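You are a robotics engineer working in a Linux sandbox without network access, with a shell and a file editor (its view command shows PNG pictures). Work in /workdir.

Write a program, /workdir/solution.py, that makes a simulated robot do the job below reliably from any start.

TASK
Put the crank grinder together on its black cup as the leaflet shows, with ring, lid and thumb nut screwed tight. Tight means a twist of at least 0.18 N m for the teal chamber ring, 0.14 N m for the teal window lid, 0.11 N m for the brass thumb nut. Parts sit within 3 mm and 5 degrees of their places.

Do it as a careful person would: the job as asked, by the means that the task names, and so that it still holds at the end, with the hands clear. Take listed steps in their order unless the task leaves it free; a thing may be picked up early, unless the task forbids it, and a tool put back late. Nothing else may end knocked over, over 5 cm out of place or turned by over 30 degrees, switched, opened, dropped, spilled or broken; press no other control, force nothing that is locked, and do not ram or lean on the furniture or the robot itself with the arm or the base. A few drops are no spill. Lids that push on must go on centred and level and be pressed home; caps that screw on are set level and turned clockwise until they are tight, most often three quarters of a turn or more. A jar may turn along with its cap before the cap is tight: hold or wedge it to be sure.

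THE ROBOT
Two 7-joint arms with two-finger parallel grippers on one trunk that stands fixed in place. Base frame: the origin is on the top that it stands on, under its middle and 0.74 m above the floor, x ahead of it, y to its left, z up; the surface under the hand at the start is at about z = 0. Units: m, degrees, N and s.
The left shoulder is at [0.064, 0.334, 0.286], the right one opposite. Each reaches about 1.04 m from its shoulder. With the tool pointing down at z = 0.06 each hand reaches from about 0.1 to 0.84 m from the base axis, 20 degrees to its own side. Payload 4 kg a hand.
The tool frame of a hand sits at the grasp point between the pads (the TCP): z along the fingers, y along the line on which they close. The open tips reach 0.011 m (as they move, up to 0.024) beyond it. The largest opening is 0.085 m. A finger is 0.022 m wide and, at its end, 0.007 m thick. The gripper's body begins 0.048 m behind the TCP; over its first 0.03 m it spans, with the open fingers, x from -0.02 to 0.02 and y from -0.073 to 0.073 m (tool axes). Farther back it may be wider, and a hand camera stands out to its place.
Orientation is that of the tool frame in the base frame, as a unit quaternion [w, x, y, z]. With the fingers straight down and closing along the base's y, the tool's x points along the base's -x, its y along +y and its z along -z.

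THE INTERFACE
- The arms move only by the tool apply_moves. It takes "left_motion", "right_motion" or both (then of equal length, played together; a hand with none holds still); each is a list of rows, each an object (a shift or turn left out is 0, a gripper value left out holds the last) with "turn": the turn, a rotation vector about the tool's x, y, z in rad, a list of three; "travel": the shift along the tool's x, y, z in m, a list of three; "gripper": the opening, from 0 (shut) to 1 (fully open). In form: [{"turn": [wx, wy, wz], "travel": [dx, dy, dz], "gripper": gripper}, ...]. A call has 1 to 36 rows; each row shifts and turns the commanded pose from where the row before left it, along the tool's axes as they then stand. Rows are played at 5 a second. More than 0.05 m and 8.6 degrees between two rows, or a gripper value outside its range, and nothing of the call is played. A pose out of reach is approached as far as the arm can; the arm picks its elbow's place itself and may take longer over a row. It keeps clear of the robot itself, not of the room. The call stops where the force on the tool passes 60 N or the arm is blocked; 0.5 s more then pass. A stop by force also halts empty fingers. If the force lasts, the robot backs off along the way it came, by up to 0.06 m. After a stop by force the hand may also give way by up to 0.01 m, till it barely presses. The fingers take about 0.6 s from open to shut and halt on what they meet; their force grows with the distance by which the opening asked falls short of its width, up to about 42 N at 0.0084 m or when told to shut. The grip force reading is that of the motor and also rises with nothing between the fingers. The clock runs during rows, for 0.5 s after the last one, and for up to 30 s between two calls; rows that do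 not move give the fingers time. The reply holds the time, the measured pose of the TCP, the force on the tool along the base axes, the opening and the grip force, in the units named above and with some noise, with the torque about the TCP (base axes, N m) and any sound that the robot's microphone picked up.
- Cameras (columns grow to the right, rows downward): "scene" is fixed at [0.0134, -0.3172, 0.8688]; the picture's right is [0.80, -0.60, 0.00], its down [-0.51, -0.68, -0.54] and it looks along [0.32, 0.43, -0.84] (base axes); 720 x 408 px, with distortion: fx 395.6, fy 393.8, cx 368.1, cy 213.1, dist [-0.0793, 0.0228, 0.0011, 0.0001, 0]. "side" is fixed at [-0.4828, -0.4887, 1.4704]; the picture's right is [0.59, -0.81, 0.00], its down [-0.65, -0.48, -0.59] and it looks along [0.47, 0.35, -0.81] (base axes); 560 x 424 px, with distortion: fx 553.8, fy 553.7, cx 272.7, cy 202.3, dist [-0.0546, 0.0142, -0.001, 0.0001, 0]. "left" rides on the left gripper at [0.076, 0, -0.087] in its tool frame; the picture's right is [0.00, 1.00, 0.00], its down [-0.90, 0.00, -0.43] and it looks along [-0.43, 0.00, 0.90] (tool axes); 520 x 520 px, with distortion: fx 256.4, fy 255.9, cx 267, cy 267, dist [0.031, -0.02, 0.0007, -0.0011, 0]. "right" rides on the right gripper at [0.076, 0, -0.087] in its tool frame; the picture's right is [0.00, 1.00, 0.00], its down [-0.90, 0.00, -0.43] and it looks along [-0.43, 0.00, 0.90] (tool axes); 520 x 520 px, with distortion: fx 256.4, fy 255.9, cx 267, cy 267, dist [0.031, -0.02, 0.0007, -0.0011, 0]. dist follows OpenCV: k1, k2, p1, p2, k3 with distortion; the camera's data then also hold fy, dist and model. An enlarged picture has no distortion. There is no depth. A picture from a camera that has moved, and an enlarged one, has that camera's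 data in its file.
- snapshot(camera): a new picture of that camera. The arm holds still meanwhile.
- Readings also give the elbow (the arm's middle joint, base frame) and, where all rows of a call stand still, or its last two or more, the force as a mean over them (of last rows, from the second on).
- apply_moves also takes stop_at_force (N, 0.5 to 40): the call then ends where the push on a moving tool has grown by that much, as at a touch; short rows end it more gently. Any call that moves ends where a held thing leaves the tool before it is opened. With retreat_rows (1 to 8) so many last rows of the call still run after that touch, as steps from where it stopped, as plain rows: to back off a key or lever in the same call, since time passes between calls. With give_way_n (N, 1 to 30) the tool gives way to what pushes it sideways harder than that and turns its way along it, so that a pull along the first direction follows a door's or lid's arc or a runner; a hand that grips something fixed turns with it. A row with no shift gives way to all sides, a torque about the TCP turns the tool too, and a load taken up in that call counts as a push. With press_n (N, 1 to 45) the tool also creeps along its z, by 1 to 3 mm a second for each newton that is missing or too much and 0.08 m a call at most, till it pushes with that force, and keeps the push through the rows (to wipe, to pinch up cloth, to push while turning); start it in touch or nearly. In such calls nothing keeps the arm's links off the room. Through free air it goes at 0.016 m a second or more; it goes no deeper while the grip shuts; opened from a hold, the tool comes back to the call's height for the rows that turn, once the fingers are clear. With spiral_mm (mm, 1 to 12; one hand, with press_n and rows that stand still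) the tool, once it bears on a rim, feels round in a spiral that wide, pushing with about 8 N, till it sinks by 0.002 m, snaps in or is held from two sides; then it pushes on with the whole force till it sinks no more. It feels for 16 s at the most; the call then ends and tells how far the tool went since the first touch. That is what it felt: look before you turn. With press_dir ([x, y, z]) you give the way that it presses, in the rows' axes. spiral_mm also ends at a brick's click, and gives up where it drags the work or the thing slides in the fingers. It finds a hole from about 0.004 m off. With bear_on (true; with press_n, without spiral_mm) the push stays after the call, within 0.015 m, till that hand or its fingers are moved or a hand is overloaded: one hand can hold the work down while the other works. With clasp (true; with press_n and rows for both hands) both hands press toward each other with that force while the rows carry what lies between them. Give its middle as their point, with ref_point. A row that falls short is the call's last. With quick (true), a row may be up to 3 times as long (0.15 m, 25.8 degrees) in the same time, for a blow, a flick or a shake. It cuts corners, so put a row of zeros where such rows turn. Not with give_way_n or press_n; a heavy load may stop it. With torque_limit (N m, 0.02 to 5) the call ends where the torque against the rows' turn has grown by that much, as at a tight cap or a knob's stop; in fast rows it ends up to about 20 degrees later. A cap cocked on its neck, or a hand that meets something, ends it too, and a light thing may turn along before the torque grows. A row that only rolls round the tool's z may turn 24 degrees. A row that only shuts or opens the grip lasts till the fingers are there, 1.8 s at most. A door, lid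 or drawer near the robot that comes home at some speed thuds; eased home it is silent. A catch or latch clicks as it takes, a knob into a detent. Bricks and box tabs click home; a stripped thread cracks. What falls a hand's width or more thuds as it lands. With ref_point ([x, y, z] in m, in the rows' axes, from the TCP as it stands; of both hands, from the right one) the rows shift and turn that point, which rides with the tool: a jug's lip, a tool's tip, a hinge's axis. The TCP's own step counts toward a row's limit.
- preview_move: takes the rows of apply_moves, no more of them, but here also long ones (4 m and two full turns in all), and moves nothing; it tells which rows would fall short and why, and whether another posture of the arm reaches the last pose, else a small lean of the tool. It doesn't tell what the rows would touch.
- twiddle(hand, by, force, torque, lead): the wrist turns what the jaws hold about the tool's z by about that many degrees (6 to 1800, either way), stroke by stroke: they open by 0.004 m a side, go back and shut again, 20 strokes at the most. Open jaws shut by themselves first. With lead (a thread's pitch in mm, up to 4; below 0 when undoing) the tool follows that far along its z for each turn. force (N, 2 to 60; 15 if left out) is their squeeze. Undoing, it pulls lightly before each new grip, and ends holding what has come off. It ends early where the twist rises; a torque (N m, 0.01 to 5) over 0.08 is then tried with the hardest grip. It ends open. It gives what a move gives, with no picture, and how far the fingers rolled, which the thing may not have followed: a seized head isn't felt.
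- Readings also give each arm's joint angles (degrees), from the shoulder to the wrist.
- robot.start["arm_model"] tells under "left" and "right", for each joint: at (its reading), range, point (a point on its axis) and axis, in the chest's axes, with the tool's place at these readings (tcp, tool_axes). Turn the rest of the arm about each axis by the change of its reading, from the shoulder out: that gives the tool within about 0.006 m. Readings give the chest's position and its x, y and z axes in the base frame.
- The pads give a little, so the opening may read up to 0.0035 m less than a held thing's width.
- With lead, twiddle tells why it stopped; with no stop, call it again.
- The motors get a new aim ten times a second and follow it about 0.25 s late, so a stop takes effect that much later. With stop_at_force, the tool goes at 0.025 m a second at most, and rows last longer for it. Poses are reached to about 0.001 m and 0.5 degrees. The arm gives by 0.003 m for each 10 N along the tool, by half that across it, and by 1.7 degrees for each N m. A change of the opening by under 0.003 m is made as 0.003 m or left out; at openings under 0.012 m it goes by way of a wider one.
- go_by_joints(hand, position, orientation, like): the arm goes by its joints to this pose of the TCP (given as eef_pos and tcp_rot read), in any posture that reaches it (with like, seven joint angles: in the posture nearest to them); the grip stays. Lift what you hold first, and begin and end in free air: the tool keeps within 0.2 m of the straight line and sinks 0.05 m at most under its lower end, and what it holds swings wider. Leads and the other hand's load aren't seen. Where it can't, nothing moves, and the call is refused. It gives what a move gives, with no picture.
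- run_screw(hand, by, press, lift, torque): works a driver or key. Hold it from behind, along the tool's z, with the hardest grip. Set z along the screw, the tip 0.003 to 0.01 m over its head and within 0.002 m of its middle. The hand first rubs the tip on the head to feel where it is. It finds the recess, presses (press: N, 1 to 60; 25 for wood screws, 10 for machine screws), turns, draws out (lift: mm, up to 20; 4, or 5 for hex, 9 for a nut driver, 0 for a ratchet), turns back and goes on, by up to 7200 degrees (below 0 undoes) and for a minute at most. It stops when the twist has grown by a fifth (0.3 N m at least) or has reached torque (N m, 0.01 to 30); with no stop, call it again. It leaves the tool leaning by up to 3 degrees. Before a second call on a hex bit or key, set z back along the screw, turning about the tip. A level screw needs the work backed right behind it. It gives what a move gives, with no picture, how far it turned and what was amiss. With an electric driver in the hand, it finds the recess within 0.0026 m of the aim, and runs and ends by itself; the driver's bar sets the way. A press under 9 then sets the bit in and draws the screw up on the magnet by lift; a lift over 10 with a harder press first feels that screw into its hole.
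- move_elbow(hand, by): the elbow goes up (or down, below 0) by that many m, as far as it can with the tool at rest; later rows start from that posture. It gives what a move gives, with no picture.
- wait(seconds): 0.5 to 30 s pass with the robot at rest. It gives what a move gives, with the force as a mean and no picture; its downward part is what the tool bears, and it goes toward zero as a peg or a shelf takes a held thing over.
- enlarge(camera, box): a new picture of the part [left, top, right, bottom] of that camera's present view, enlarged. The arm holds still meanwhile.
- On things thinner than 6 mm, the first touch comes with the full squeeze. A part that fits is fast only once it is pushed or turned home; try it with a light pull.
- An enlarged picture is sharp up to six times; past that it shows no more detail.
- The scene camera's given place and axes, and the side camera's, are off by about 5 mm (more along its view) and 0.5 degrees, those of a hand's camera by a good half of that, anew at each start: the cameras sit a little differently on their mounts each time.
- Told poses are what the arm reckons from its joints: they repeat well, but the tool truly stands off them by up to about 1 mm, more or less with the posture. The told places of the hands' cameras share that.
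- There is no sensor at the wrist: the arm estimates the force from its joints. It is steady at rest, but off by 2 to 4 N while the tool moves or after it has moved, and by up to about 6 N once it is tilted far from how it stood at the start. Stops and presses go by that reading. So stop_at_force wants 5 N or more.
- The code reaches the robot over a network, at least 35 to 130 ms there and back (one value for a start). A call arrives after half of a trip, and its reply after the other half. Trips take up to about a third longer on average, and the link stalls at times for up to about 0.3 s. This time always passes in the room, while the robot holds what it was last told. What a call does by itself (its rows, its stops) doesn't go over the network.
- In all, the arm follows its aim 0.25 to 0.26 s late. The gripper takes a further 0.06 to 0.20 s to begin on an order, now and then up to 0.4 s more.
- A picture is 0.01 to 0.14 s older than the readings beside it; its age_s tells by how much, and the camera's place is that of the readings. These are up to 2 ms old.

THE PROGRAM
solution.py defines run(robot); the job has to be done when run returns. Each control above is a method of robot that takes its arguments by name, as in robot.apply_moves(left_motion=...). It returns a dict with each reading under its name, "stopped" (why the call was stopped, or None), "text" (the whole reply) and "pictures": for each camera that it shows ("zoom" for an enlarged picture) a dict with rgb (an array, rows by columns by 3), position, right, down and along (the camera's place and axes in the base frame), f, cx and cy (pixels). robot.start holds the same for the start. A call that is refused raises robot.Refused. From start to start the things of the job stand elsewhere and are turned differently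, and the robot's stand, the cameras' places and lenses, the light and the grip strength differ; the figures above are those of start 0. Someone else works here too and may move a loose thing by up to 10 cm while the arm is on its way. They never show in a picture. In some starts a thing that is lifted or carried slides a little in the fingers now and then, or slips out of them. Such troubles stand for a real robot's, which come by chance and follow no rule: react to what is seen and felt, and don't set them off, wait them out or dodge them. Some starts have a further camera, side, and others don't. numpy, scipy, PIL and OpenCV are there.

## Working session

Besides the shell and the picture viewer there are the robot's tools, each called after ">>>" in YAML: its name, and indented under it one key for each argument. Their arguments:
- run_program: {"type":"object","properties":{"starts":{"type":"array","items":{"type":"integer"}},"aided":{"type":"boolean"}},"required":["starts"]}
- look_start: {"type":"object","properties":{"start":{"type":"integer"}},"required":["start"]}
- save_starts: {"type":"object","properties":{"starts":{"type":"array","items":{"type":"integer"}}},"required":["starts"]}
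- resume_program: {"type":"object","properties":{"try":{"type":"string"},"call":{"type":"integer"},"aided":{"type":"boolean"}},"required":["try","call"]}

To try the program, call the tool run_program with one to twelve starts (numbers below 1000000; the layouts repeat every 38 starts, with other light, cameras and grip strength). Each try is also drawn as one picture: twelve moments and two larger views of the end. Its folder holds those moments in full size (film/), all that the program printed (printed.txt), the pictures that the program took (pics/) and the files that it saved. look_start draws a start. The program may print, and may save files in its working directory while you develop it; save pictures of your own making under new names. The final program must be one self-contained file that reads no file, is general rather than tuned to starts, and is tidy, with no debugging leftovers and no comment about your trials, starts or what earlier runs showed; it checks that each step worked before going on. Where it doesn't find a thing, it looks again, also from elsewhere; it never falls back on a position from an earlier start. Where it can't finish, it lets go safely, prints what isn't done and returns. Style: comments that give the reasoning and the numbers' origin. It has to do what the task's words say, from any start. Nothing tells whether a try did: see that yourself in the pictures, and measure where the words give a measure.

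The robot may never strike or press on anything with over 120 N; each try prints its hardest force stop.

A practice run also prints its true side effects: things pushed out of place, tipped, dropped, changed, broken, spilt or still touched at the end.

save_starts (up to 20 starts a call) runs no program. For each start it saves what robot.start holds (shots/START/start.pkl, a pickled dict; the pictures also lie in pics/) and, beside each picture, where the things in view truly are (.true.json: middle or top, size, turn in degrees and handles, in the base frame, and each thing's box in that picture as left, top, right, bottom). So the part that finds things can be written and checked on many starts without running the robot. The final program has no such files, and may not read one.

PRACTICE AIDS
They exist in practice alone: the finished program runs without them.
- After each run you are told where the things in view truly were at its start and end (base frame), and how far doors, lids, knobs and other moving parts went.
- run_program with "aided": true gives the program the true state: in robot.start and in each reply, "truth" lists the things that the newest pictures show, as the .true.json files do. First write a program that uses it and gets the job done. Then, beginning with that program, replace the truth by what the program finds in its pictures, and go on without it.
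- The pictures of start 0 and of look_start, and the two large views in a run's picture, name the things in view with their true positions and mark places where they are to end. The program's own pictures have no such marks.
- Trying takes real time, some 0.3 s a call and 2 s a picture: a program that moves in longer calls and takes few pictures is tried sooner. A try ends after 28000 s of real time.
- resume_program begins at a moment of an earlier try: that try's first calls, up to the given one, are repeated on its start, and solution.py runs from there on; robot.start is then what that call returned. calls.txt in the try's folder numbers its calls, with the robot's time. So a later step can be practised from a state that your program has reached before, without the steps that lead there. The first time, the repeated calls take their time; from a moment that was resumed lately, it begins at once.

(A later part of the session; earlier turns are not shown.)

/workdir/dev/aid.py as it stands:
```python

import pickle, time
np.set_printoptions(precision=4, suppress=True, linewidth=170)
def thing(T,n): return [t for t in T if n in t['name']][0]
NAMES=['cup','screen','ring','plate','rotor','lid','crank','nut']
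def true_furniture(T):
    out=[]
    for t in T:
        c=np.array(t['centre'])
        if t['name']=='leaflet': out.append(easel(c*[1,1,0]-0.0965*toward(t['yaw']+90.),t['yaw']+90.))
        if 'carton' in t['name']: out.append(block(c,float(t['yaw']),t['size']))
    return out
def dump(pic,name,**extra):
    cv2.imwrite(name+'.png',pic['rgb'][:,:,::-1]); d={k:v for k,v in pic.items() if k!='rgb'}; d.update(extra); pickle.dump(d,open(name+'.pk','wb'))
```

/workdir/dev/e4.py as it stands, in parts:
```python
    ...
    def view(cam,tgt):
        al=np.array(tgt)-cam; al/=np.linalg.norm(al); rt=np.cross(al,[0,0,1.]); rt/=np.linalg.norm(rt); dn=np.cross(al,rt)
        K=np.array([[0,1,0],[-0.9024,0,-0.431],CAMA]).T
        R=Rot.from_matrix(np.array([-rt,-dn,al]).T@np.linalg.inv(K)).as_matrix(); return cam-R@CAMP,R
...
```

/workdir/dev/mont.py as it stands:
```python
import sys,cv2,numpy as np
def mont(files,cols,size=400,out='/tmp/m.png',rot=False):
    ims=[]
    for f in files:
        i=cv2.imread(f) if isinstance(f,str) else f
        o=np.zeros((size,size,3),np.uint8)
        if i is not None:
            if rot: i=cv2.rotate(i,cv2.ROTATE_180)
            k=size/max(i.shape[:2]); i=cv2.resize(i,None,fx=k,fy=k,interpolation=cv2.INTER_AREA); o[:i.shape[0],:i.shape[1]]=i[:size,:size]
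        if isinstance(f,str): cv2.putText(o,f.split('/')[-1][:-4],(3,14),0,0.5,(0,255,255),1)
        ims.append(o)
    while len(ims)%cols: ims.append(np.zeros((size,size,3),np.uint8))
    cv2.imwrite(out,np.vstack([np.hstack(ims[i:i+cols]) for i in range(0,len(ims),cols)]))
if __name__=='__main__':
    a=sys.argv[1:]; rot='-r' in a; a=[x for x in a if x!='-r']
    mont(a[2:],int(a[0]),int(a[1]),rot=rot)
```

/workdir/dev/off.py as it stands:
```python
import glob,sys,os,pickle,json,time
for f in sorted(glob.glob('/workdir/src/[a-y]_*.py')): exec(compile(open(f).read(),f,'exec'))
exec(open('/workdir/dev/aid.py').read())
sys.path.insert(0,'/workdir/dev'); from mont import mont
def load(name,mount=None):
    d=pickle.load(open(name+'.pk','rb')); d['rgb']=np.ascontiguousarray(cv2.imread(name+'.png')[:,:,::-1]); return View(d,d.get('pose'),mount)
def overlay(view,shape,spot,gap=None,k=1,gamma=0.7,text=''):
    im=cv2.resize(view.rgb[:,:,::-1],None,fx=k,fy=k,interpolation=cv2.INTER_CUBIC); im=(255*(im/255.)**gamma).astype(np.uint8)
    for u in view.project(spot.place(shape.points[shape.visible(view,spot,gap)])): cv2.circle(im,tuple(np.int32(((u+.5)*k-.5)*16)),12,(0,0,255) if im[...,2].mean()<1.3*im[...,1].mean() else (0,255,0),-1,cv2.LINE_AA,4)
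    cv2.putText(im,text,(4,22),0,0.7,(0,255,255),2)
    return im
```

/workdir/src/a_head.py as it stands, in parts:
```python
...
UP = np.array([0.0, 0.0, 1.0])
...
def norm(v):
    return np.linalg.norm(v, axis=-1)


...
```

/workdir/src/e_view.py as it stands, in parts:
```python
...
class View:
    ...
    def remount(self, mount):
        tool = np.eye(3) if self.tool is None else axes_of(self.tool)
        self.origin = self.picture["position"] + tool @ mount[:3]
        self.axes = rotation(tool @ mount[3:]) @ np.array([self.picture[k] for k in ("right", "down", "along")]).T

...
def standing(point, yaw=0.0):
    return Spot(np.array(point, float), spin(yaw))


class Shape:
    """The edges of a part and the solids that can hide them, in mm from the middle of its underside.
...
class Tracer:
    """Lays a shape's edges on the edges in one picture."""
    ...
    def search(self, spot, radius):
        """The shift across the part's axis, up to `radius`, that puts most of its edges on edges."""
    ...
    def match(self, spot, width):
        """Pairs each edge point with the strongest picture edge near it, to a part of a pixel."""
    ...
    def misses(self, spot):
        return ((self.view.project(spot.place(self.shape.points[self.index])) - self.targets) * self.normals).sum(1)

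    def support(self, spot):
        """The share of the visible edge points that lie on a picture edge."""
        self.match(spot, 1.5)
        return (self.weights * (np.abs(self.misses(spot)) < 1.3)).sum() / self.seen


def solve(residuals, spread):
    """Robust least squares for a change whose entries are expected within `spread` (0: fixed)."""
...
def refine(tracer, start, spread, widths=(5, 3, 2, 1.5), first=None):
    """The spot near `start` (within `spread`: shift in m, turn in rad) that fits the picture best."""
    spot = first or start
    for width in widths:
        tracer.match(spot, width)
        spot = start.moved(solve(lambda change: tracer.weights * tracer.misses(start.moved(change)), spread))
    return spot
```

```bash
cd /workdir; cat dev/e5.py; ls runs/008_start4 runs/003_start0 runs/004_start0 runs/005_start0; ls start0/pics; cat start0/pics/000_scene.true.json 2>/dev/null | head -50
```

```text
CAMP=np.array([0.076,0,-0.087]); CAMA=np.array([-0.431,0,0.9024])
def run(robot):
    g=Rig(robot); T=robot.start['truth']; obs=true_furniture(T)
    P={n:np.array(thing(T,n)['centre']) for n in NAMES if any(n in t['name'] for t in T)}
    obs+=[drum(c,0.03,c[2]*2) for c in P.values()]
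    def zoom(h,c,name,half=0.04):
        p=g.pose(h); R=axes_of(p); d=(c-p[:3])@R-CAMP; z=d@CAMA; u=267+256*np.array([d[1],d@[-0.9024,0,-0.431]])/z; w=max(44,256*half/z)
        o=g.call('enlarge',camera=h,box=[int(np.clip(v,0,520)) for v in (u[0]-w,u[1]-w,u[0]+w,u[1]+w)]); dump(o['pictures']['zoom'],name,pose=p,hand=h,truth=o['truth'])
    park={h:pose_at([0.26,0.58*s,0.33],55.*s) for h,s in (('left',1),('right',-1))}
    for h in HANDS: g.shift(h,[0,0,max(0,0.33-g.pose(h)[2])],0.04)
    for h,s in (('left',1),('right',-1)):
        t=time.time(); g.travel(h,park[h],obs); print(h,'parked',g.joints(h),g.state['time_s'])
    for c in ('scene','side'):
        o=g.call('snapshot',camera=c); dump(o['pictures'][c],'survey_'+c,truth=T)
    for h,s in (('left',1),('right',-1)):
        for i,(x,y,yaw,pitch) in enumerate(((0.36,0.33,0,0),(0.27,0.08,0,-10),(0.33,0.12,150,0))):
            try: g.travel(h,pose_at([x,y*s,0.33],-yaw*s*1.,pitch),obs)
            except Trouble as e: print(e); continue
            o=g.call('snapshot',camera=h); dump(o['pictures'][h],f'survey_{h}{i}',truth=T,pose=g.pose(h)); print(h,i,g.joints(h))
        for n,c in P.items():
            if (c[1]>0)!=(s<0) and False: continue
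            d=[norm(c[:2]-g.arms[k].shoulder[:2]) for k in (h,OTHER[h])]
            if not 0.27<d[0]<0.62 or (0.27<d[1]<d[0]): continue
            az=heading(c-g.arms[h].shoulder); top=c*[1,1,2]
            for i,(dy,dz,off) in enumerate(((-100,0.05,0),(-100,0.11,0),(0,0.045,0.07),(0,0.06,0),(100,0.05,0))):
                try: g.travel(h,pose_at(top+dz*UP-off*toward(az+dy),az+dy),obs,attempts=1)
                except Trouble as e: print(n,i,e); continue
                zoom(h,top-0.005*UP,f'{n}{i}',0.04 if n!='nut' else 0.02)
        g.travel(h,park[h],obs); print(h,'parked',g.joints(h),g.state['time_s'])
runs/003_start0:
calls.txt
crank0.pkl
crank0.png
crank1.pkl
crank1.png
crank2.pkl
crank2.png
cup0.pkl
cup0.png
cup1.pkl
cup1.png
cup2.pkl
cup2.png
film
film.png
leaf.pkl
leaf.png
leaf0.pkl
leaf0.png
leaf1.pkl
leaf1.png
leaf2.pkl
leaf2.png
leaf3.pkl
leaf3.png
leaf4.pkl
leaf4.png
lid0.pkl
lid0.png
lid1.pkl
lid1.png
lid2.pkl
lid2.png
nut0.pkl
nut0.png
nut1.pkl
nut1.png
nut2.pkl
nut2.png
pics
plate0.pkl
plate0.png
plate1.pkl
plate1.png
plate2.pkl
plate2.png
printed.txt
ring0.pkl
ring0.png
ring1.pkl
ring1.png
ring2.pkl
ring2.png
rotor0.pkl
rotor0.png
rotor1.pkl
rotor1.png
rotor2.pkl
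rotor2.png
screen0.pkl
screen0.png
screen1.pkl
screen1.png
screen2.pkl
screen2.png
solution.py

runs/004_start0:
calls.txt
crank_own0.pkl
crank_own0.png
crank_own1.pkl
crank_own1.png
crank_pose.pkl
crank_pose2.pkl
crank_side.pkl
crank_side.png
crank_under.pkl
crank_under.png
cup_own0.pkl
cup_own0.png
cup_own1.pkl
cup_own1.png
cup_pose.pkl
cup_pose2.pkl
cup_side.pkl
cup_side.png
cup_under.pkl
cup_under.png
film
film.png
lid_own0.pkl
lid_own0.png
lid_own1.pkl
lid_own1.png
lid_pose.pkl
lid_pose2.pkl
lid_side.pkl
lid_side.png
lid_under.pkl
lid_under.png
nut_own0.pkl
nut_own0.png
nut_own1.pkl
nut_own1.png
nut_pose.pkl
nut_pose2.pkl
nut_side.pkl
nut_side.png
nut_under.pkl
nut_under.png
pics
plate_own0.pkl
plate_own0.png
plate_own1.pkl
plate_own1.png
plate_pose.pkl
plate_pose2.pkl
plate_side.pkl
plate_side.png
plate_under.pkl
plate_under.png
printed.txt
ring_own0.pkl
ring_own0.png
ring_own1.pkl
ring_own1.png
ring_pose.pkl
ring_pose2.pkl
ring_side.pkl
ring_side.png
ring_under.pkl
ring_under.png
rotor_own0.pkl
rotor_own0.png
rotor_own1.pkl
rotor_own1.png
rotor_pose.pkl
rotor_pose2.pkl
rotor_side.pkl
rotor_side.png
rotor_under.pkl
rotor_under.png
screen_own0.pkl
screen_own0.png
screen_own1.pkl
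screen_own1.png
screen_pose.pkl
screen_pose2.pkl
screen_side.pkl
screen_side.png
screen_under.pkl
screen_under.png
solution.py

runs/005_start0:
calls.txt
film
film.png
hand-20.pkl
hand-20.png
hand-20_pose.pk
hand70.pkl
hand70.png
hand70_pose.pk
handshut.pkl
handshut.png
lid_own0.pkl
lid_own0.png
lid_own0_pose.pk
lid_own1.pkl
lid_own1.png
lid_own1_pose.pk
lid_side.pkl
lid_side.png
lid_side_pose.pk
lid_under.pkl
lid_under.png
lid_under_pose.pk
pics
printed.txt
ring_own0.pkl
ring_own0.png
ring_own0_pose.pk
ring_own1.pkl
ring_own1.png
ring_own1_pose.pk
ring_side.pkl
ring_side.png
ring_side_pose.pk
ring_under.pkl
ring_under.png
ring_under_pose.pk
rotor_own0.pkl
rotor_own0.png
rotor_own0_pose.pk
rotor_own1.pkl
rotor_own1.png
rotor_own1_pose.pk
rotor_side.pkl
rotor_side.png
rotor_side_pose.pk
rotor_under.pkl
rotor_under.png
rotor_under_pose.pk
sideview.pkl
sideview.png
solution.py

runs/008_start4:
calls.txt
crank0.pk
crank0.png
crank1.pk
crank1.png
crank2.pk
crank2.png
crank3.pk
crank3.png
crank4.pk
crank4.png
cup0.pk
cup0.png
cup1.pk
cup1.png
cup2.pk
cup2.png
cup3.pk
cup3.png
cup4.pk
cup4.png
film
film.png
lid0.pk
lid0.png
lid1.pk
lid1.png
lid2.pk
lid2.png
lid3.pk
lid3.png
lid4.pk
lid4.png
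nut0.pk
nut0.png
nut1.pk
nut1.png
nut2.pk
nut2.png
nut3.pk
nut3.png
nut4.pk
nut4.png
pics
plate0.pk
plate0.png
plate1.pk
plate1.png
plate2.pk
plate2.png
plate3.pk
plate3.png
plate4.pk
plate4.png
printed.txt
ring0.pk
ring0.png
ring1.pk
ring1.png
ring2.pk
ring2.png
ring3.pk
ring3.png
ring4.pk
ring4.png
rotor0.pk
rotor0.png
rotor1.pk
rotor1.png
rotor2.pk
rotor2.png
rotor3.pk
rotor3.png
rotor4.pk
rotor4.png
screen0.pk
screen0.png
screen1.pk
screen1.png
screen2.pk
screen2.png
screen3.pk
screen3.png
screen4.pk
screen4.png
solution.py
survey_left0.pk
survey_left0.png
survey_left1.pk
survey_left1.png
survey_left2.pk
survey_left2.png
survey_right0.pk
survey_right0.png
survey_right1.pk
survey_right1.png
survey_right2.pk
survey_right2.png
survey_scene.pk
survey_scene.png
survey_side.pk
survey_side.png
000_left.json
000_left.png
000_right.json
000_right.png
000_scene.json
000_scene.png
000_side.json
000_side.png
```

```bash
cd /workdir; python3 dev/mont.py 4 400 runs/008_start4/{cup,screen,ring,plate,rotor,lid,crank,nut}1.png runs/008_start4/{cup,screen,ring,plate,rotor,lid,crank,nut}2.png
```

```text
(no output)
```

View /tmp/m.png

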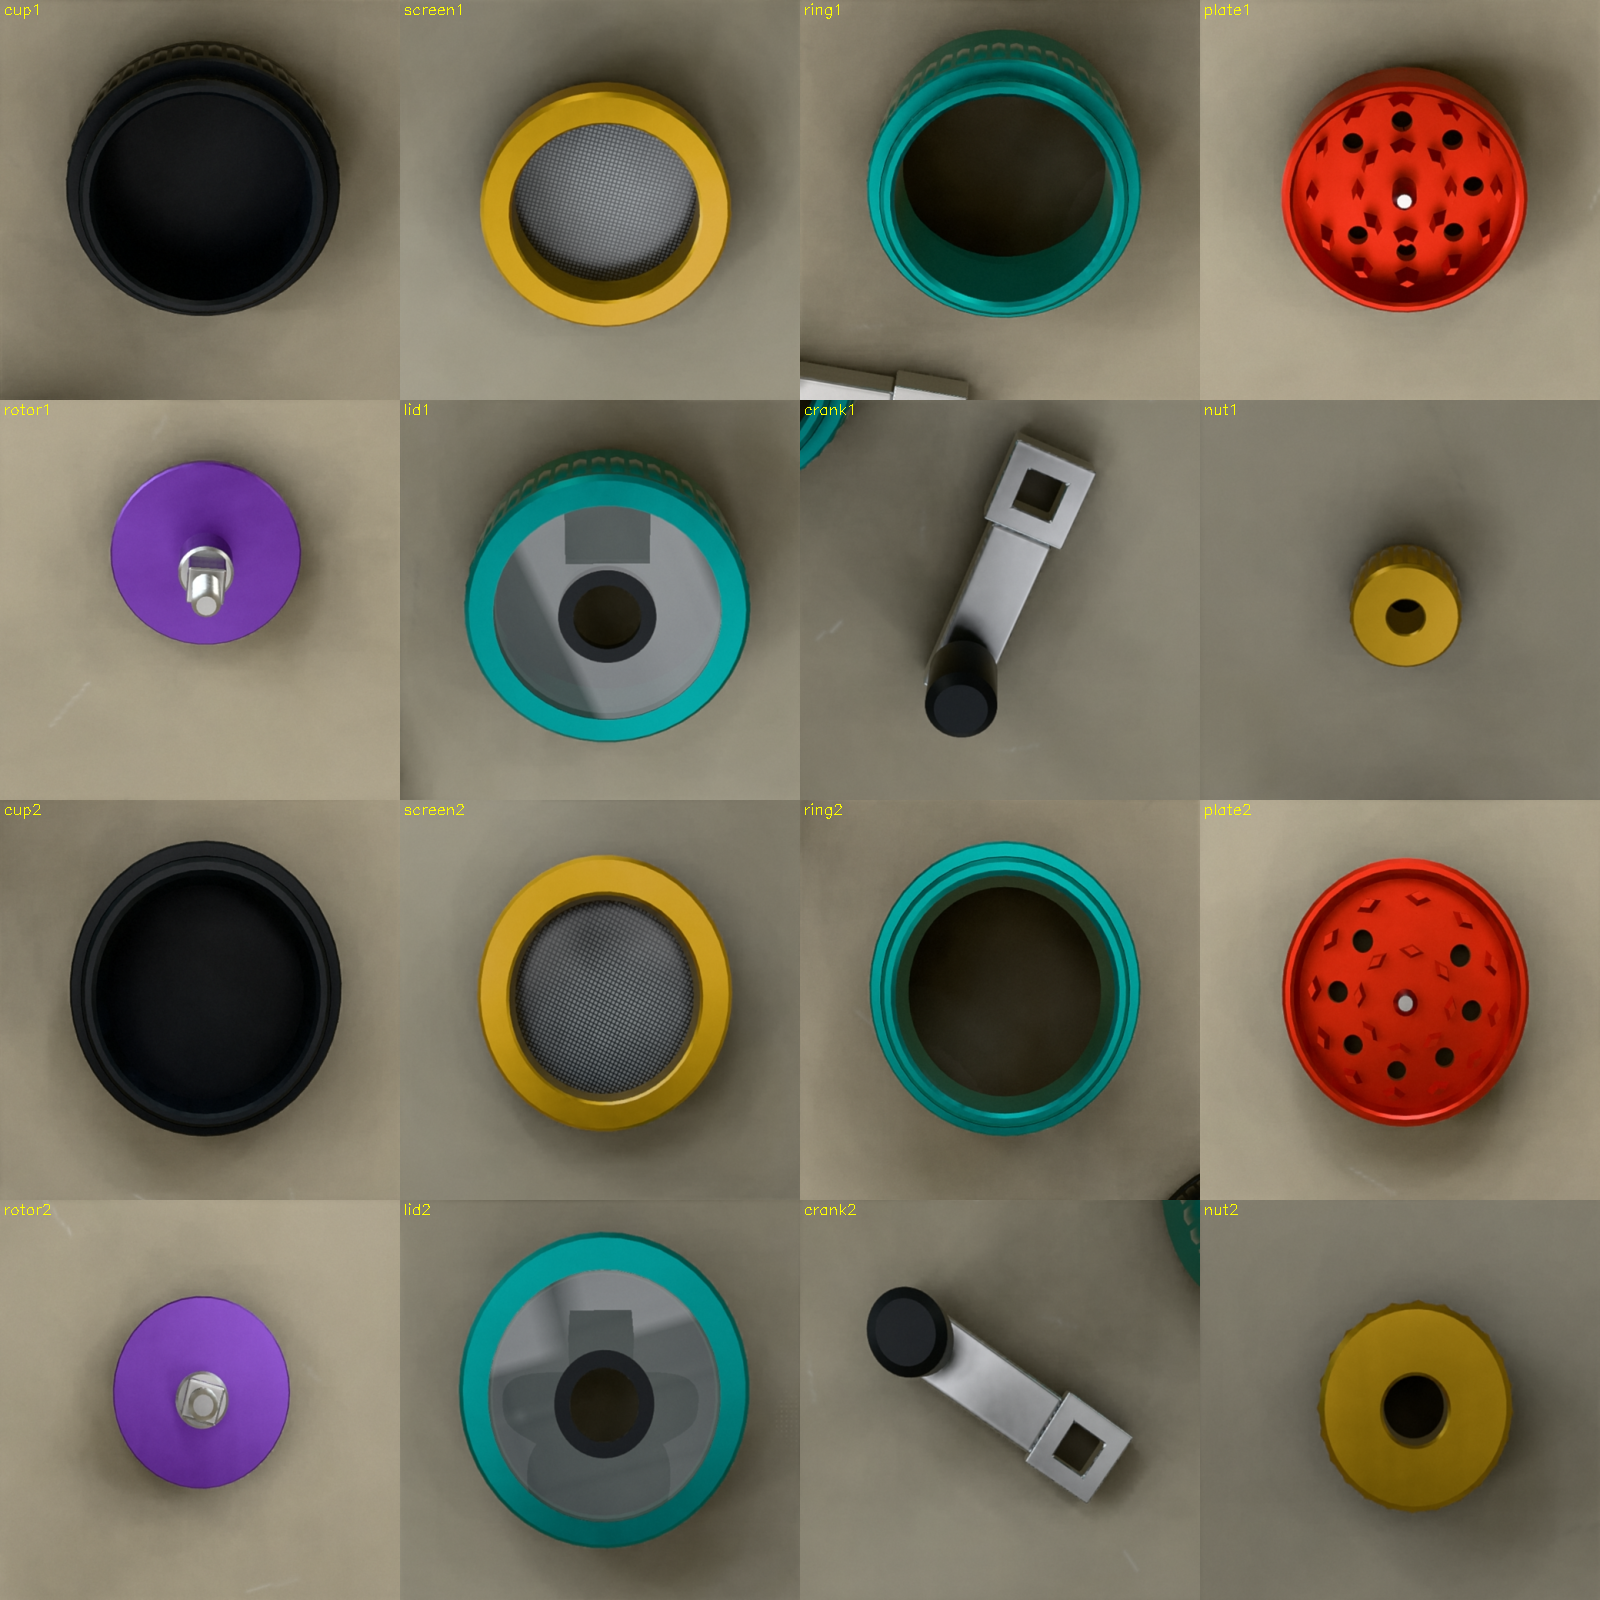

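```bash
cd /workdir; cat > dev/fit1.py <<'E'
exec(open('/workdir/dev/off.py').read())
for run in ('008_start4','008_start9','008_start18'):
    for n in NAMES:
        fs=sorted(glob.glob(f'runs/{run}/{n}?.pk'))
        if fs:
            d=pickle.load(open(fs[0],'rb'))
            try: t=thing(d['truth'],n)
            except: t=None
            print(run,n,len(fs),d['hand'],round(d['f']),t)
E
python3 dev/fit1.py; python3 dev/mont.py 4 400 runs/004_start0/{cup,screen,ring,plate,rotor,lid,crank,nut}_side.png runs/004_start0/{cup,screen,ring,plate,rotor,lid,crank,nut}_under.png
```

```text
008_start4 cup 5 right 1050 {'name': 'black catch cup', 'centre': [0.415, -0.105, 0.011], 'size': [0.056, 0.056, 0.021], 'yaw': -65.0, 'tilt': 0, 'foot_top_z': [0.0, 0.021]}
008_start4 screen 5 left 1042 {'name': 'gold sifting screen', 'centre': [0.531, 0.26, 0.006], 'size': [0.049, 0.049, 0.012], 'yaw': -34.0, 'tilt': 0, 'foot_top_z': [0.0, 0.012]}
008_start4 ring 5 right 1044 {'name': 'teal chamber ring', 'centre': [0.42, -0.008, 0.017], 'size': [0.056, 0.056, 0.033], 'yaw': -93.0, 'tilt': 0, 'foot_top_z': [0.0, 0.033]}
008_start4 plate 5 right 1041 {'name': 'red toothed plate', 'centre': [0.439, -0.29, 0.008], 'size': [0.049, 0.049, 0.016], 'yaw': -92.0, 'tilt': 0, 'foot_top_z': [0.0, 0.016]}
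008_start4 rotor 5 right 1044 {'name': 'purple rotor', 'centre': [0.214, 0.134, 0.021], 'size': [0.043, 0.043, 0.041], 'yaw': 147.0, 'tilt': 0, 'foot_top_z': [0.0, 0.041]}
008_start4 lid 5 left 1050 {'name': 'teal window lid', 'centre': [0.436, 0.239, 0.011], 'size': [0.056, 0.056, 0.022], 'yaw': -13.0, 'tilt': 0, 'foot_top_z': [0.0, 0.023]}
008_start4 crank 5 left 1050 {'name': 'grinder crank', 'centre': [0.42, 0.067, 0.015], 'size': [0.059, 0.018, 0.03], 'yaw': 21.0, 'tilt': 0, 'foot_top_z': [0.0, 0.03]}
008_start4 nut 5 left 1514 {'name': 'brass thumb nut', 'centre': [0.376, 0.167, 0.006], 'size': [0.02, 0.02, 0.012], 'yaw': -44.0, 'tilt': 0, 'foot_top_z': [0.0, 0.012]}
008_start9 cup 5 right 1042 {'name': 'black catch cup', 'centre': [0.205, -0.011, 0.011], 'size': [0.056, 0.056, 0.021], 'yaw': -178.0, 'tilt': 0, 'foot_top_z': [0.0, 0.021]}
008_start9 screen 5 left 1042 {'name': 'gold sifting screen', 'centre': [0.447, 0.262, 0.006], 'size': [0.049, 0.049, 0.012], 'yaw': 148.0, 'tilt': 0, 'foot_top_z': [0.0, 0.012]}
008_start9 ring 4 left 1042 {'name': 'teal chamber ring', 'centre': [0.237, 0.103, 0.017], 'size': [0.056, 0.056, 0.033], 'yaw': -45.0, 'tilt': 0, 'foot_top_z': [0.0, 0.033]}
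008_start9 plate 5 right 1050 {'name': 'red toothed plate', 'centre': [0.305, -0.019, 0.008], 'size': [0.049, 0.049, 0.016], 'yaw': -153.0, 'tilt': 0, 'foot_top_z': [0.0, 0.016]}
008_start9 rotor 5 left 1041 {'name': 'purple rotor', 'centre': [0.352, 0.357, 0.021], 'size': [0.043, 0.043, 0.041], 'yaw': 35.0, 'tilt': 0, 'foot_top_z': [0.0, 0.041]}
008_start9 lid 5 left 1058 {'name': 'teal window lid', 'centre': [0.403, 0.088, 0.011], 'size': [0.056, 0.056, 0.022], 'yaw': -129.0, 'tilt': 0, 'foot_top_z': [0.0, 0.023]}
008_start9 crank 5 right 1034 {'name': 'grinder crank', 'centre': [0.324, -0.146, 0.015], 'size': [0.059, 0.018, 0.03], 'yaw': -154.0, 'tilt': 0, 'foot_top_z': [0.0, 0.03]}
008_start9 nut 5 left 1514 {'name': 'brass thumb nut', 'centre': [0.421, 0.157, 0.006], 'size': [0.02, 0.02, 0.012], 'yaw': 13.0, 'tilt': 0, 'foot_top_z': [0.0, 0.012]}
008_start18 cup 5 left 1050 {'name': 'black catch cup', 'centre': [0.361, 0.056, 0.011], 'size': [0.056, 0.056, 0.021], 'yaw': 123.0, 'tilt': 0, 'foot_top_z': [0.0, 0.021]}
008_start18 screen 5 left 1036 {'name': 'gold sifting screen', 'centre': [0.423, 0.249, 0.006], 'size': [0.049, 0.049, 0.012], 'yaw': 6.0, 'tilt': 0, 'foot_top_z': [0.0, 0.012]}
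008_start18 ring 5 right 1050 {'name': 'teal chamber ring', 'centre': [0.382, -0.228, 0.017], 'size': [0.056, 0.056, 0.033], 'yaw': 65.0, 'tilt': 0, 'foot_top_z': [0.0, 0.033]}
008_start18 plate 5 right 1034 {'name': 'red toothed plate', 'centre': [0.356, -0.057, 0.008], 'size': [0.049, 0.049, 0.016], 'yaw': 116.0, 'tilt': 0, 'foot_top_z': [0.0, 0.016]}
008_start18 rotor 5 right 1041 {'name': 'purple rotor', 'centre': [0.482, -0.055, 0.021], 'size': [0.043, 0.043, 0.041], 'yaw': -34.0, 'tilt': 0, 'foot_top_z': [0.0, 0.041]}
008_start18 lid 5 left 1050 {'name': 'teal window lid', 'centre': [0.453, 0.342, 0.011], 'size': [0.056, 0.056, 0.022], 'yaw': 124.0, 'tilt': 0, 'foot_top_z': [0.0, 0.023]}
008_start18 crank 5 left 1025 {'name': 'grinder crank', 'centre': [0.287, -0.244, 0.015], 'size': [0.059, 0.018, 0.03], 'yaw': 150.0, 'tilt': 0, 'foot_top_z': [0.0, 0.03]}
008_start18 nut 5 left 1514 {'name': 'brass thumb nut', 'centre': [0.46, 0.154, 0.006], 'size': [0.02, 0.02, 0.012], 'yaw': 47.0, 'tilt': 0, 'foot_top_z': [0.0, 0.012]}
```

View /tmp/m.png

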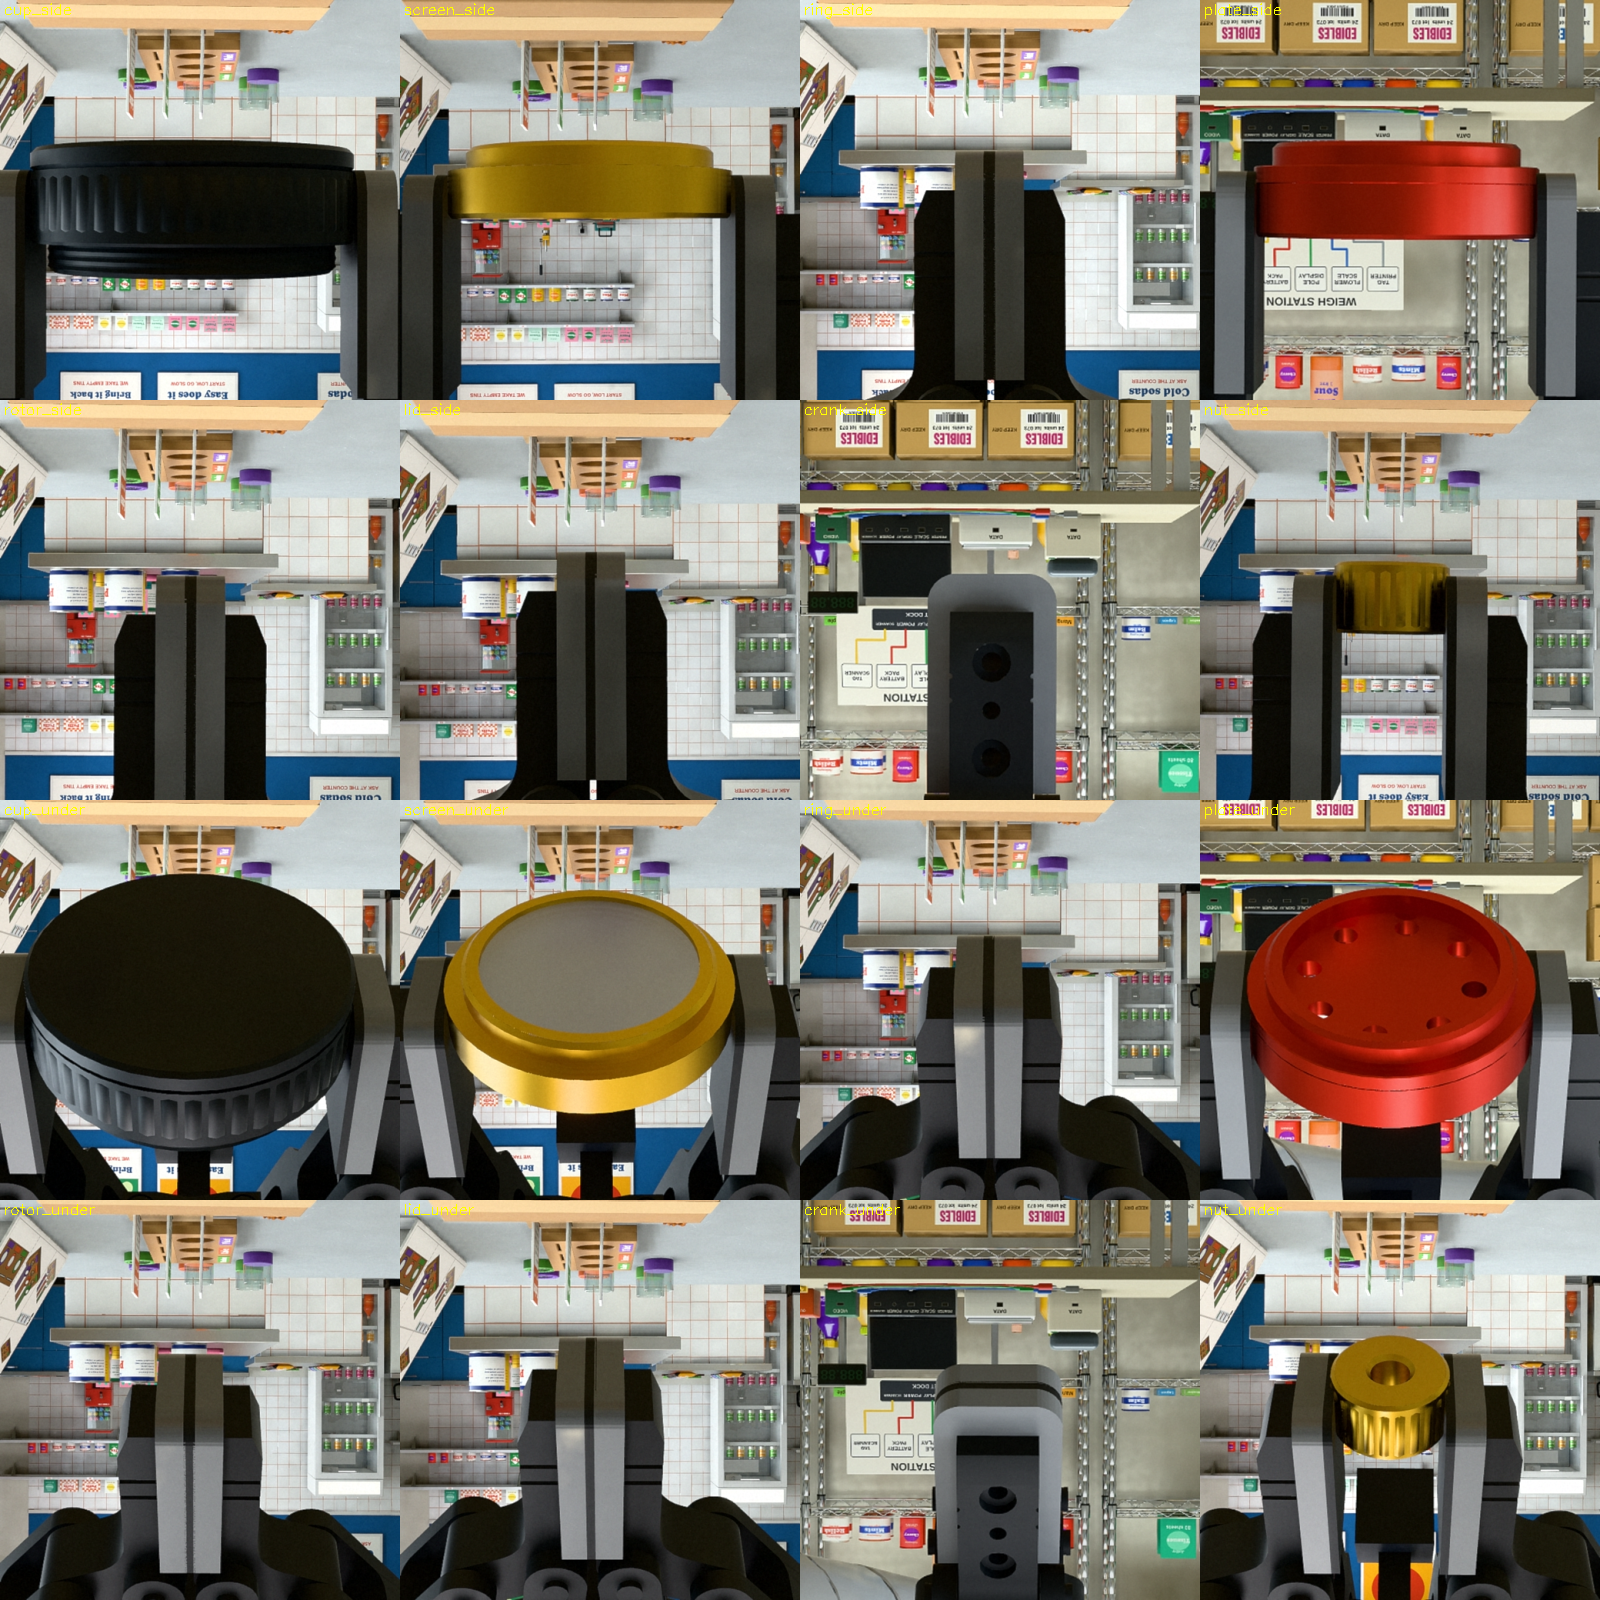

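```bash
cd /workdir; cat > dev/fit1.py <<'E'
exec(open('/workdir/dev/off.py').read())
M0={
 'cup':dict(circles=[(28,15.5),(21.5,20.7),(24.3,21)],tubes=[(21.5,27.8,0,15.3),(21.7,24.8,0,20.5)]),
 'screen':dict(circles=[(24.5,11.5),(18.3,12)],tubes=[(18.3,24.4,4,11.4)]),
 'ring':dict(circles=[(28,27.5),(21.7,33),(24.3,33)],tubes=[(21.7,27.8,0,27.3),(21.7,24.8,0,32.5)]),
 'plate':dict(circles=[(24.5,15.5),(22.3,16),(1.3,14)],tubes=[(22.3,24.4,4,15.4)]),
 'rotor':dict(circles=[(21.5,11.2),(6,21.5),(2.4,41)],tubes=[(0,21.4,5,11),(0,5.9,0,21.3),(0,4.5,0,30),(0,2.9,0,40.5)]),
 'lid':dict(circles=[(28,21.5),(22.3,22.5),(9.5,22.5),(6.7,22.5)],tubes=[(22.3,27.8,0,21.3)]),
 'nut':dict(circles=[(9.6,12),(3.5,12)],tubes=[(3.6,9.8,0,11.5)]),
}
if __name__=='__main__':
  ims=[]
  run='008_start4'
  for n in M0:
    S=Shape(**M0[n])
    for i in (0,2,4):
        v=load(f'runs/{run}/{n}{i}'); c=np.array(thing(v.picture['truth'],n)['centre'])*[1,1,0]
        t=time.time(); tr=Tracer(v,S); sp,sc=tr.search(standing(c),0.008); sp=refine(tr,sp,[.003,.003,.002,0,0,0]); su=tr.support(sp)
        print(n,i,v.picture['hand'],(sp.point-c)*1000,round(sc,3),round(su,2),round(time.time()-t,3))
        ims.append(overlay(v,S,sp,text=f'{n}{i}'))
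  mont(ims,6,330)
E
python3 dev/fit1.py
```

```text
cup 0 right [ 1.8493 -4.0385  0.8513] 0.245 0.51 0.034
cup 2 right [-0.5288 -1.5508  0.48  ] 0.221 0.36 0.031
cup 4 right [-1.8403  2.8866  0.5729] 0.241 0.5 0.032
screen 0 left [-0.9246  0.6983 -0.6008] 0.342 0.99 0.02
screen 2 left [-0.8083 -0.2371 -1.2704] 0.339 0.92 0.017
screen 4 left [ 0.78    0.3063 -0.5372] 0.34 0.96 0.017
ring 0 right [ 2.4582 -3.1745 -0.0786] 0.261 0.52 0.025
ring 2 right [1.3843 0.5675 0.8244] 0.239 0.3 0.023
ring 4 right [-2.9087  2.2241  0.6001] 0.245 0.36 0.025
plate 0 right [ 0.6099 -2.8285 -0.1071] 0.248 0.44 0.02
plate 2 right [ 0.2016 -2.0999  0.2658] 0.248 0.46 0.02
plate 4 right [-0.8539  3.3154  0.4406] 0.255 0.49 0.021
rotor 0 right [ 0.0436 -0.5699 -5.7576] 0.223 0.85 0.016
rotor 2 right [ 0.9208 -0.7322 -5.7109] 0.223 0.83 0.017
rotor 4 right [ 0.6697  0.7829 -4.7998] 0.222 0.65 0.017
lid 0 left [-0.7361  0.791  -0.7651] 0.343 0.94 0.026
lid 2 left [-0.5544 -0.6658 -1.5227] 0.311 0.98 0.029
lid 4 left [ 0.7319 -0.552  -0.9402] 0.341 0.99 0.027
nut 0 left [-0.6423  0.8598 -1.1325] 0.329 0.67 0.018
nut 2 left [-1.1125 -0.8867 -0.3927] 0.313 0.64 0.02
nut 4 left [1.2588 1.5636 3.2208] 0.309 0.73 0.014
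```

View /tmp/m.png

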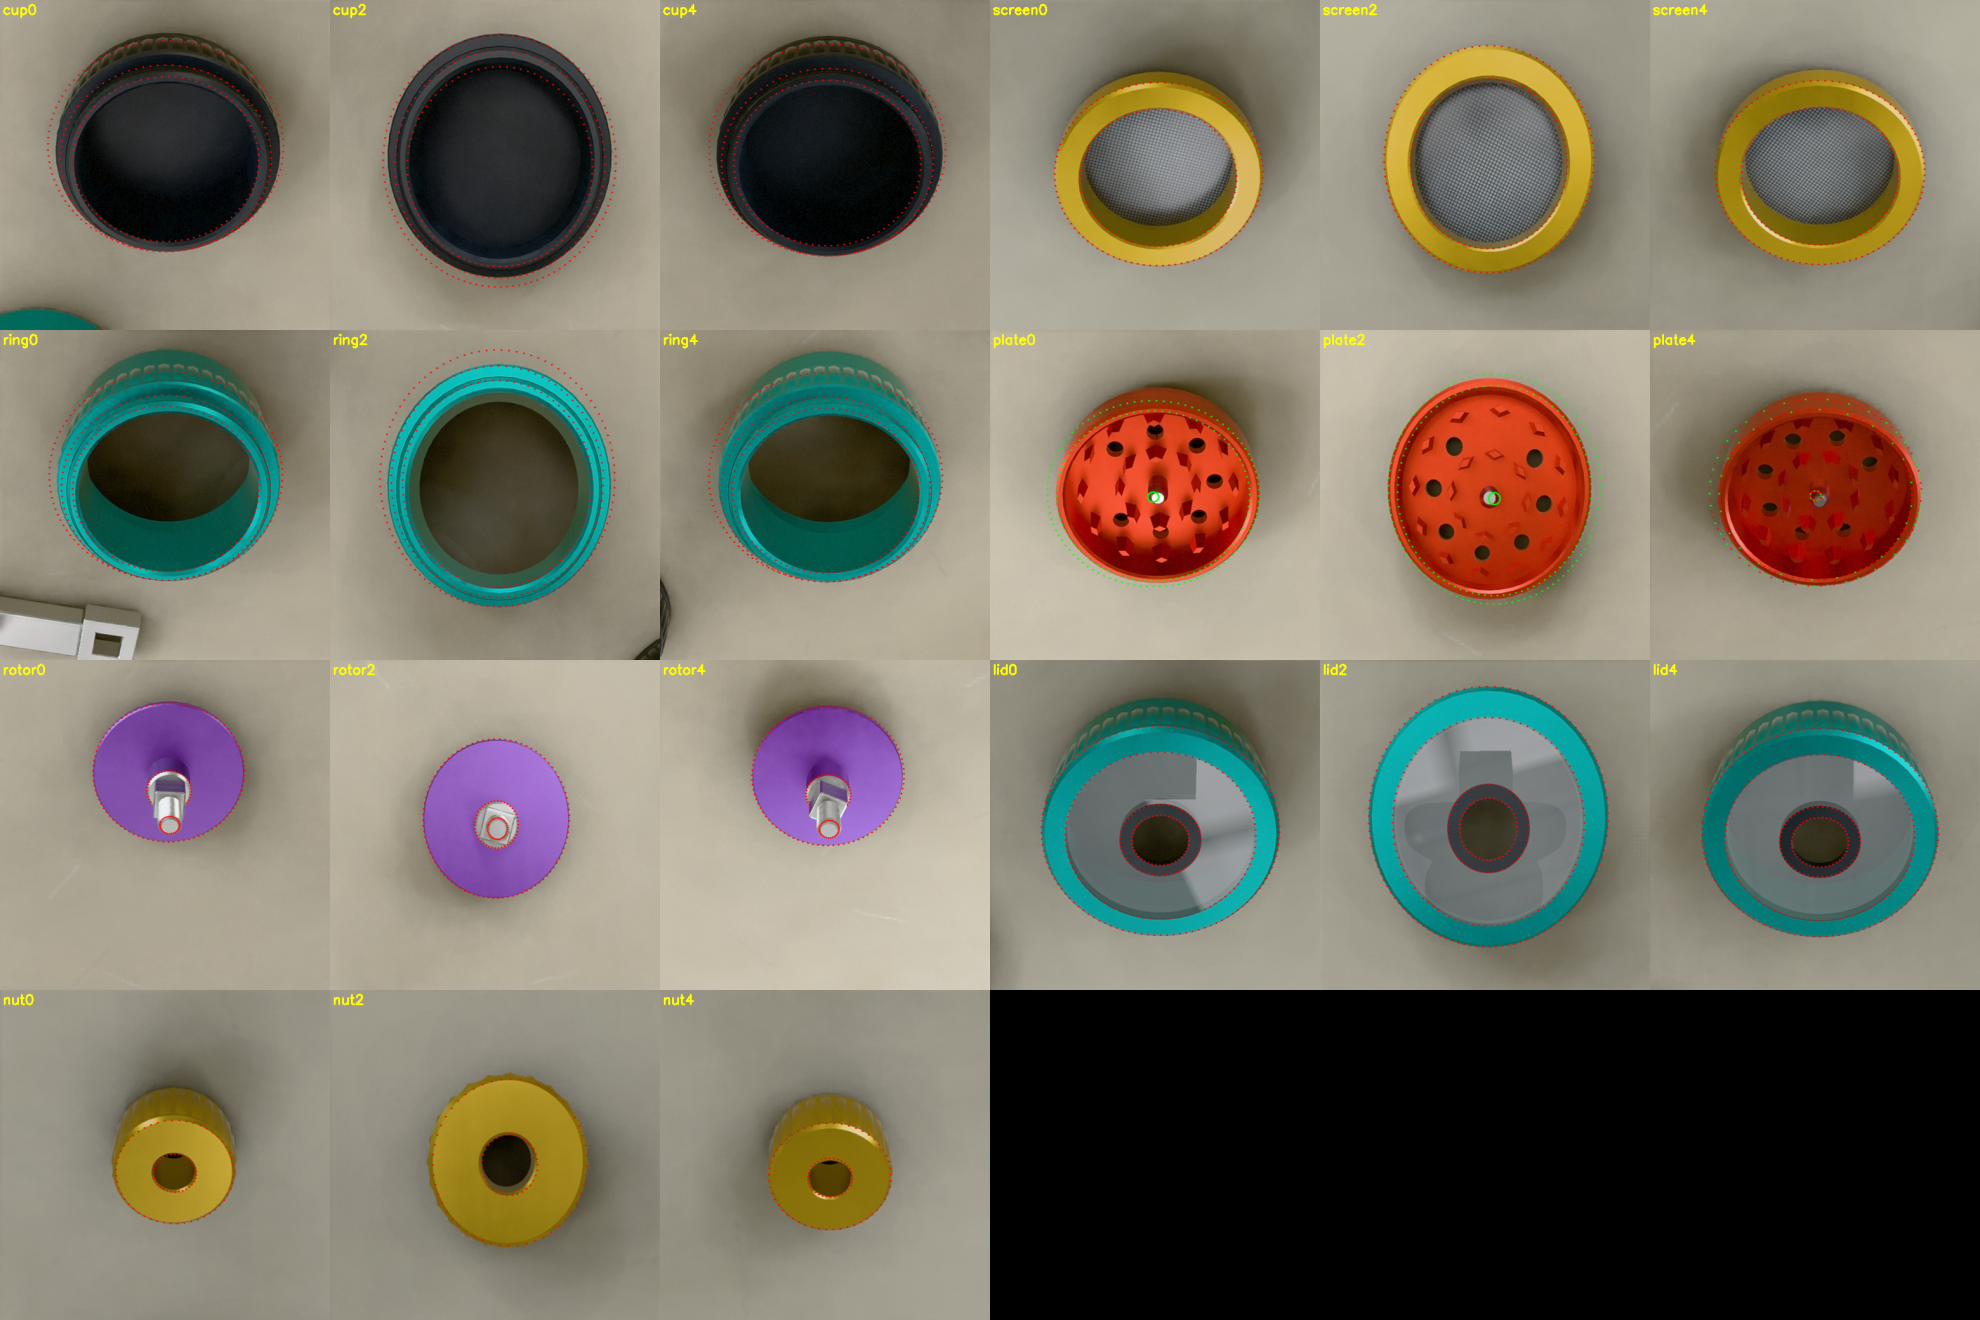

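```bash
cd /workdir; cat > dev/fit2.py <<'E'
exec(open('/workdir/dev/off.py').read())
exec(open('/workdir/dev/fit1.py').read().split("if __name__")[0].split('\n',1)[1])
RUNS=('008_start4','008_start9','008_start18')
def gather(M):
    obs=[]
    for run in RUNS:
        for n in M:
            S=Shape(**M[n])
            for f in sorted(glob.glob(f'runs/{run}/{n}?.pk')):
                v=load(f[:-3]); c=np.array(thing(v.picture['truth'],n)['centre'])*[1,1,0]
                tr=Tracer(v,S); ray=c-v.origin; ray/=norm(ray)
                sp,sc=max((tr.search(standing(c+d*ray),0.008) for d in np.arange(-0.012,0.0121,0.002)),key=lambda a:a[1])
                sp=refine(tr,sp,[.003,.003,.003,0,0,0])
                obs.append(dict(run=run,n=n,i=int(f[-4]),h=v.picture['hand'],tr=tr,sp=sp,c=c,su=tr.support(sp)))
    return obs
def bundle(obs,M,freeM=True,iters=3,perview=0.15e-3):
    cams=sorted({(o['run'],o['h']) for o in obs}); parts=sorted({(o['run'],o['n']) for o in obs})
    circ=[(n,k) for n in M for k in range(len(M[n]['circles']))]
    nm,npart,nc=6*len(cams),2*len(parts),2*len(circ)
    x=np.zeros(nm+npart+nc+3*len(obs))
    sig=np.r_[[.004,.004,.008,.01,.01,.01]*len(cams),[.0008]*npart,[.001,.001]*len(circ),[perview]*(3*len(obs))]
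    for j,(n,k) in enumerate(circ):
        if len(M[n].get('fix',()))>k and M[n]['fix'][k]:
            for a,ch in enumerate('rz'):
                if ch in M[n]['fix'][k]: sig[nm+npart+2*j+a]=1e-6
    if not freeM: sig[nm+npart:nm+npart+nc]=1e-7
    def idx(j,o):
        a=cams.index((o['run'],o['h'])); b=parts.index((o['run'],o['n'])); c=[circ.index((o['n'],k)) for k in range(len(M[o['n']]['circles']))]
        return np.r_[6*a+np.arange(6),nm+2*b+np.arange(2),nm+npart+nc+3*j+np.arange(3),nm+npart+2*c[0]+np.arange(2*len(c))]
    base={n:Shape(**M[n]) for n in M}
    def setup(o,y):
        tr=o['tr']; tr.view.remount(y[:6]); B=base[o['n']]; d=y[11:].reshape(-1,2)[B.group]
        rad=np.cross(B.tangents,UP); tr.shape.points=B.points+rad*d[:,:1]+UP*d[:,1:]
        return standing(o['c']+np.r_[y[6:8],0]+y[8:11])
    for o in obs: o['tr'].shape=Shape(**M[o['n']]); 
    for it in range(iters):
        for j,o in enumerate(obs):
            if it==0 and 'y' not in o: o['tr'].match(o['sp'],2)
            elif it==0: o['tr'].match(o['sp'],2)
            else: o['tr'].match(setup(o,x[idx(j,o)]),2 if it<iters-1 else 1.5)
        for inner in range(5 if it==0 else 2):
            H=np.diag(1/sig**2); g=x/sig**2
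            for j,o in enumerate(obs):
                I=idx(j,o); y=x[I]; f=lambda y:o['tr'].weights*o['tr'].misses(setup(o,y)); r=f(y)
                J=np.array([(f(y+1e-5*e)-r)/1e-5 for e in np.eye(len(y))]).T
                w=0.4/(1+(r/(1.0 if it or inner>2 else 30))**2)
                H[np.ix_(I,I)]+=J.T@(w[:,None]*J); g[I]+=J.T@(w*r)
            x=x-np.linalg.solve(H,g)
    for j,o in enumerate(obs): o['y']=x[idx(j,o)]; o['sp']=setup(o,o['y']); o['su']=o['tr'].support(o['sp'])
    for a,c in enumerate(cams): print(c,x[6*a:6*a+3]*1000,np.degrees(x[6*a+3:6*a+6]))
    print('part dev',x[nm:nm+npart].std()*1000,'view dev',x[nm+npart+nc:].reshape(-1,3).std(0)*1000)
    C=np.linalg.inv(H)
    for n in M:
        M[n]['circles']=[(round(c[0]+1000*x[nm+npart+2*circ.index((n,k))],2),round(c[1]+1000*x[nm+npart+2*circ.index((n,k))+1],2)) for k,c in enumerate(M[n]['circles'])]
        print(n,[tuple(map(float,c)) for c in M[n]['circles']],np.round([o['su'] for o in obs if o['n']==n],2))
    return {c:x[6*a:6*a+6] for a,c in enumerate(cams)}
if __name__=='__main__':
    M0['screen']['fix']=['r','z']; M0['lid']['fix']=['r','z']; M0['rotor']['fix']=['r','','z']; M0['nut']['fix']=['z']
    obs=gather(M0)
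    print(np.round([o['su'] for o in obs],2))
    obs=[o for o in obs if o['su']>0.45]
    mounts=bundle(obs,M0,iters=4)
    pickle.dump((mounts,[{k:o[k] for k in ('run','n','i','h','sp')} | {'sp':tuple(o['sp'])} for o in obs]),open('/tmp/bundle.pk','wb'))
E
time python3 dev/fit2.py
```

```text
Traceback (most recent call last):
  File "/workdir/dev/fit2.py", line 59, in <module>
    obs=gather(M0)
  File "/workdir/dev/fit2.py", line 8, in gather
    S=Shape(**M[n])
TypeError: Shape.__init__() got an unexpected keyword argument 'fix'

real	0m1.351s
user	0m2.377s
sys	0m0.060s
```

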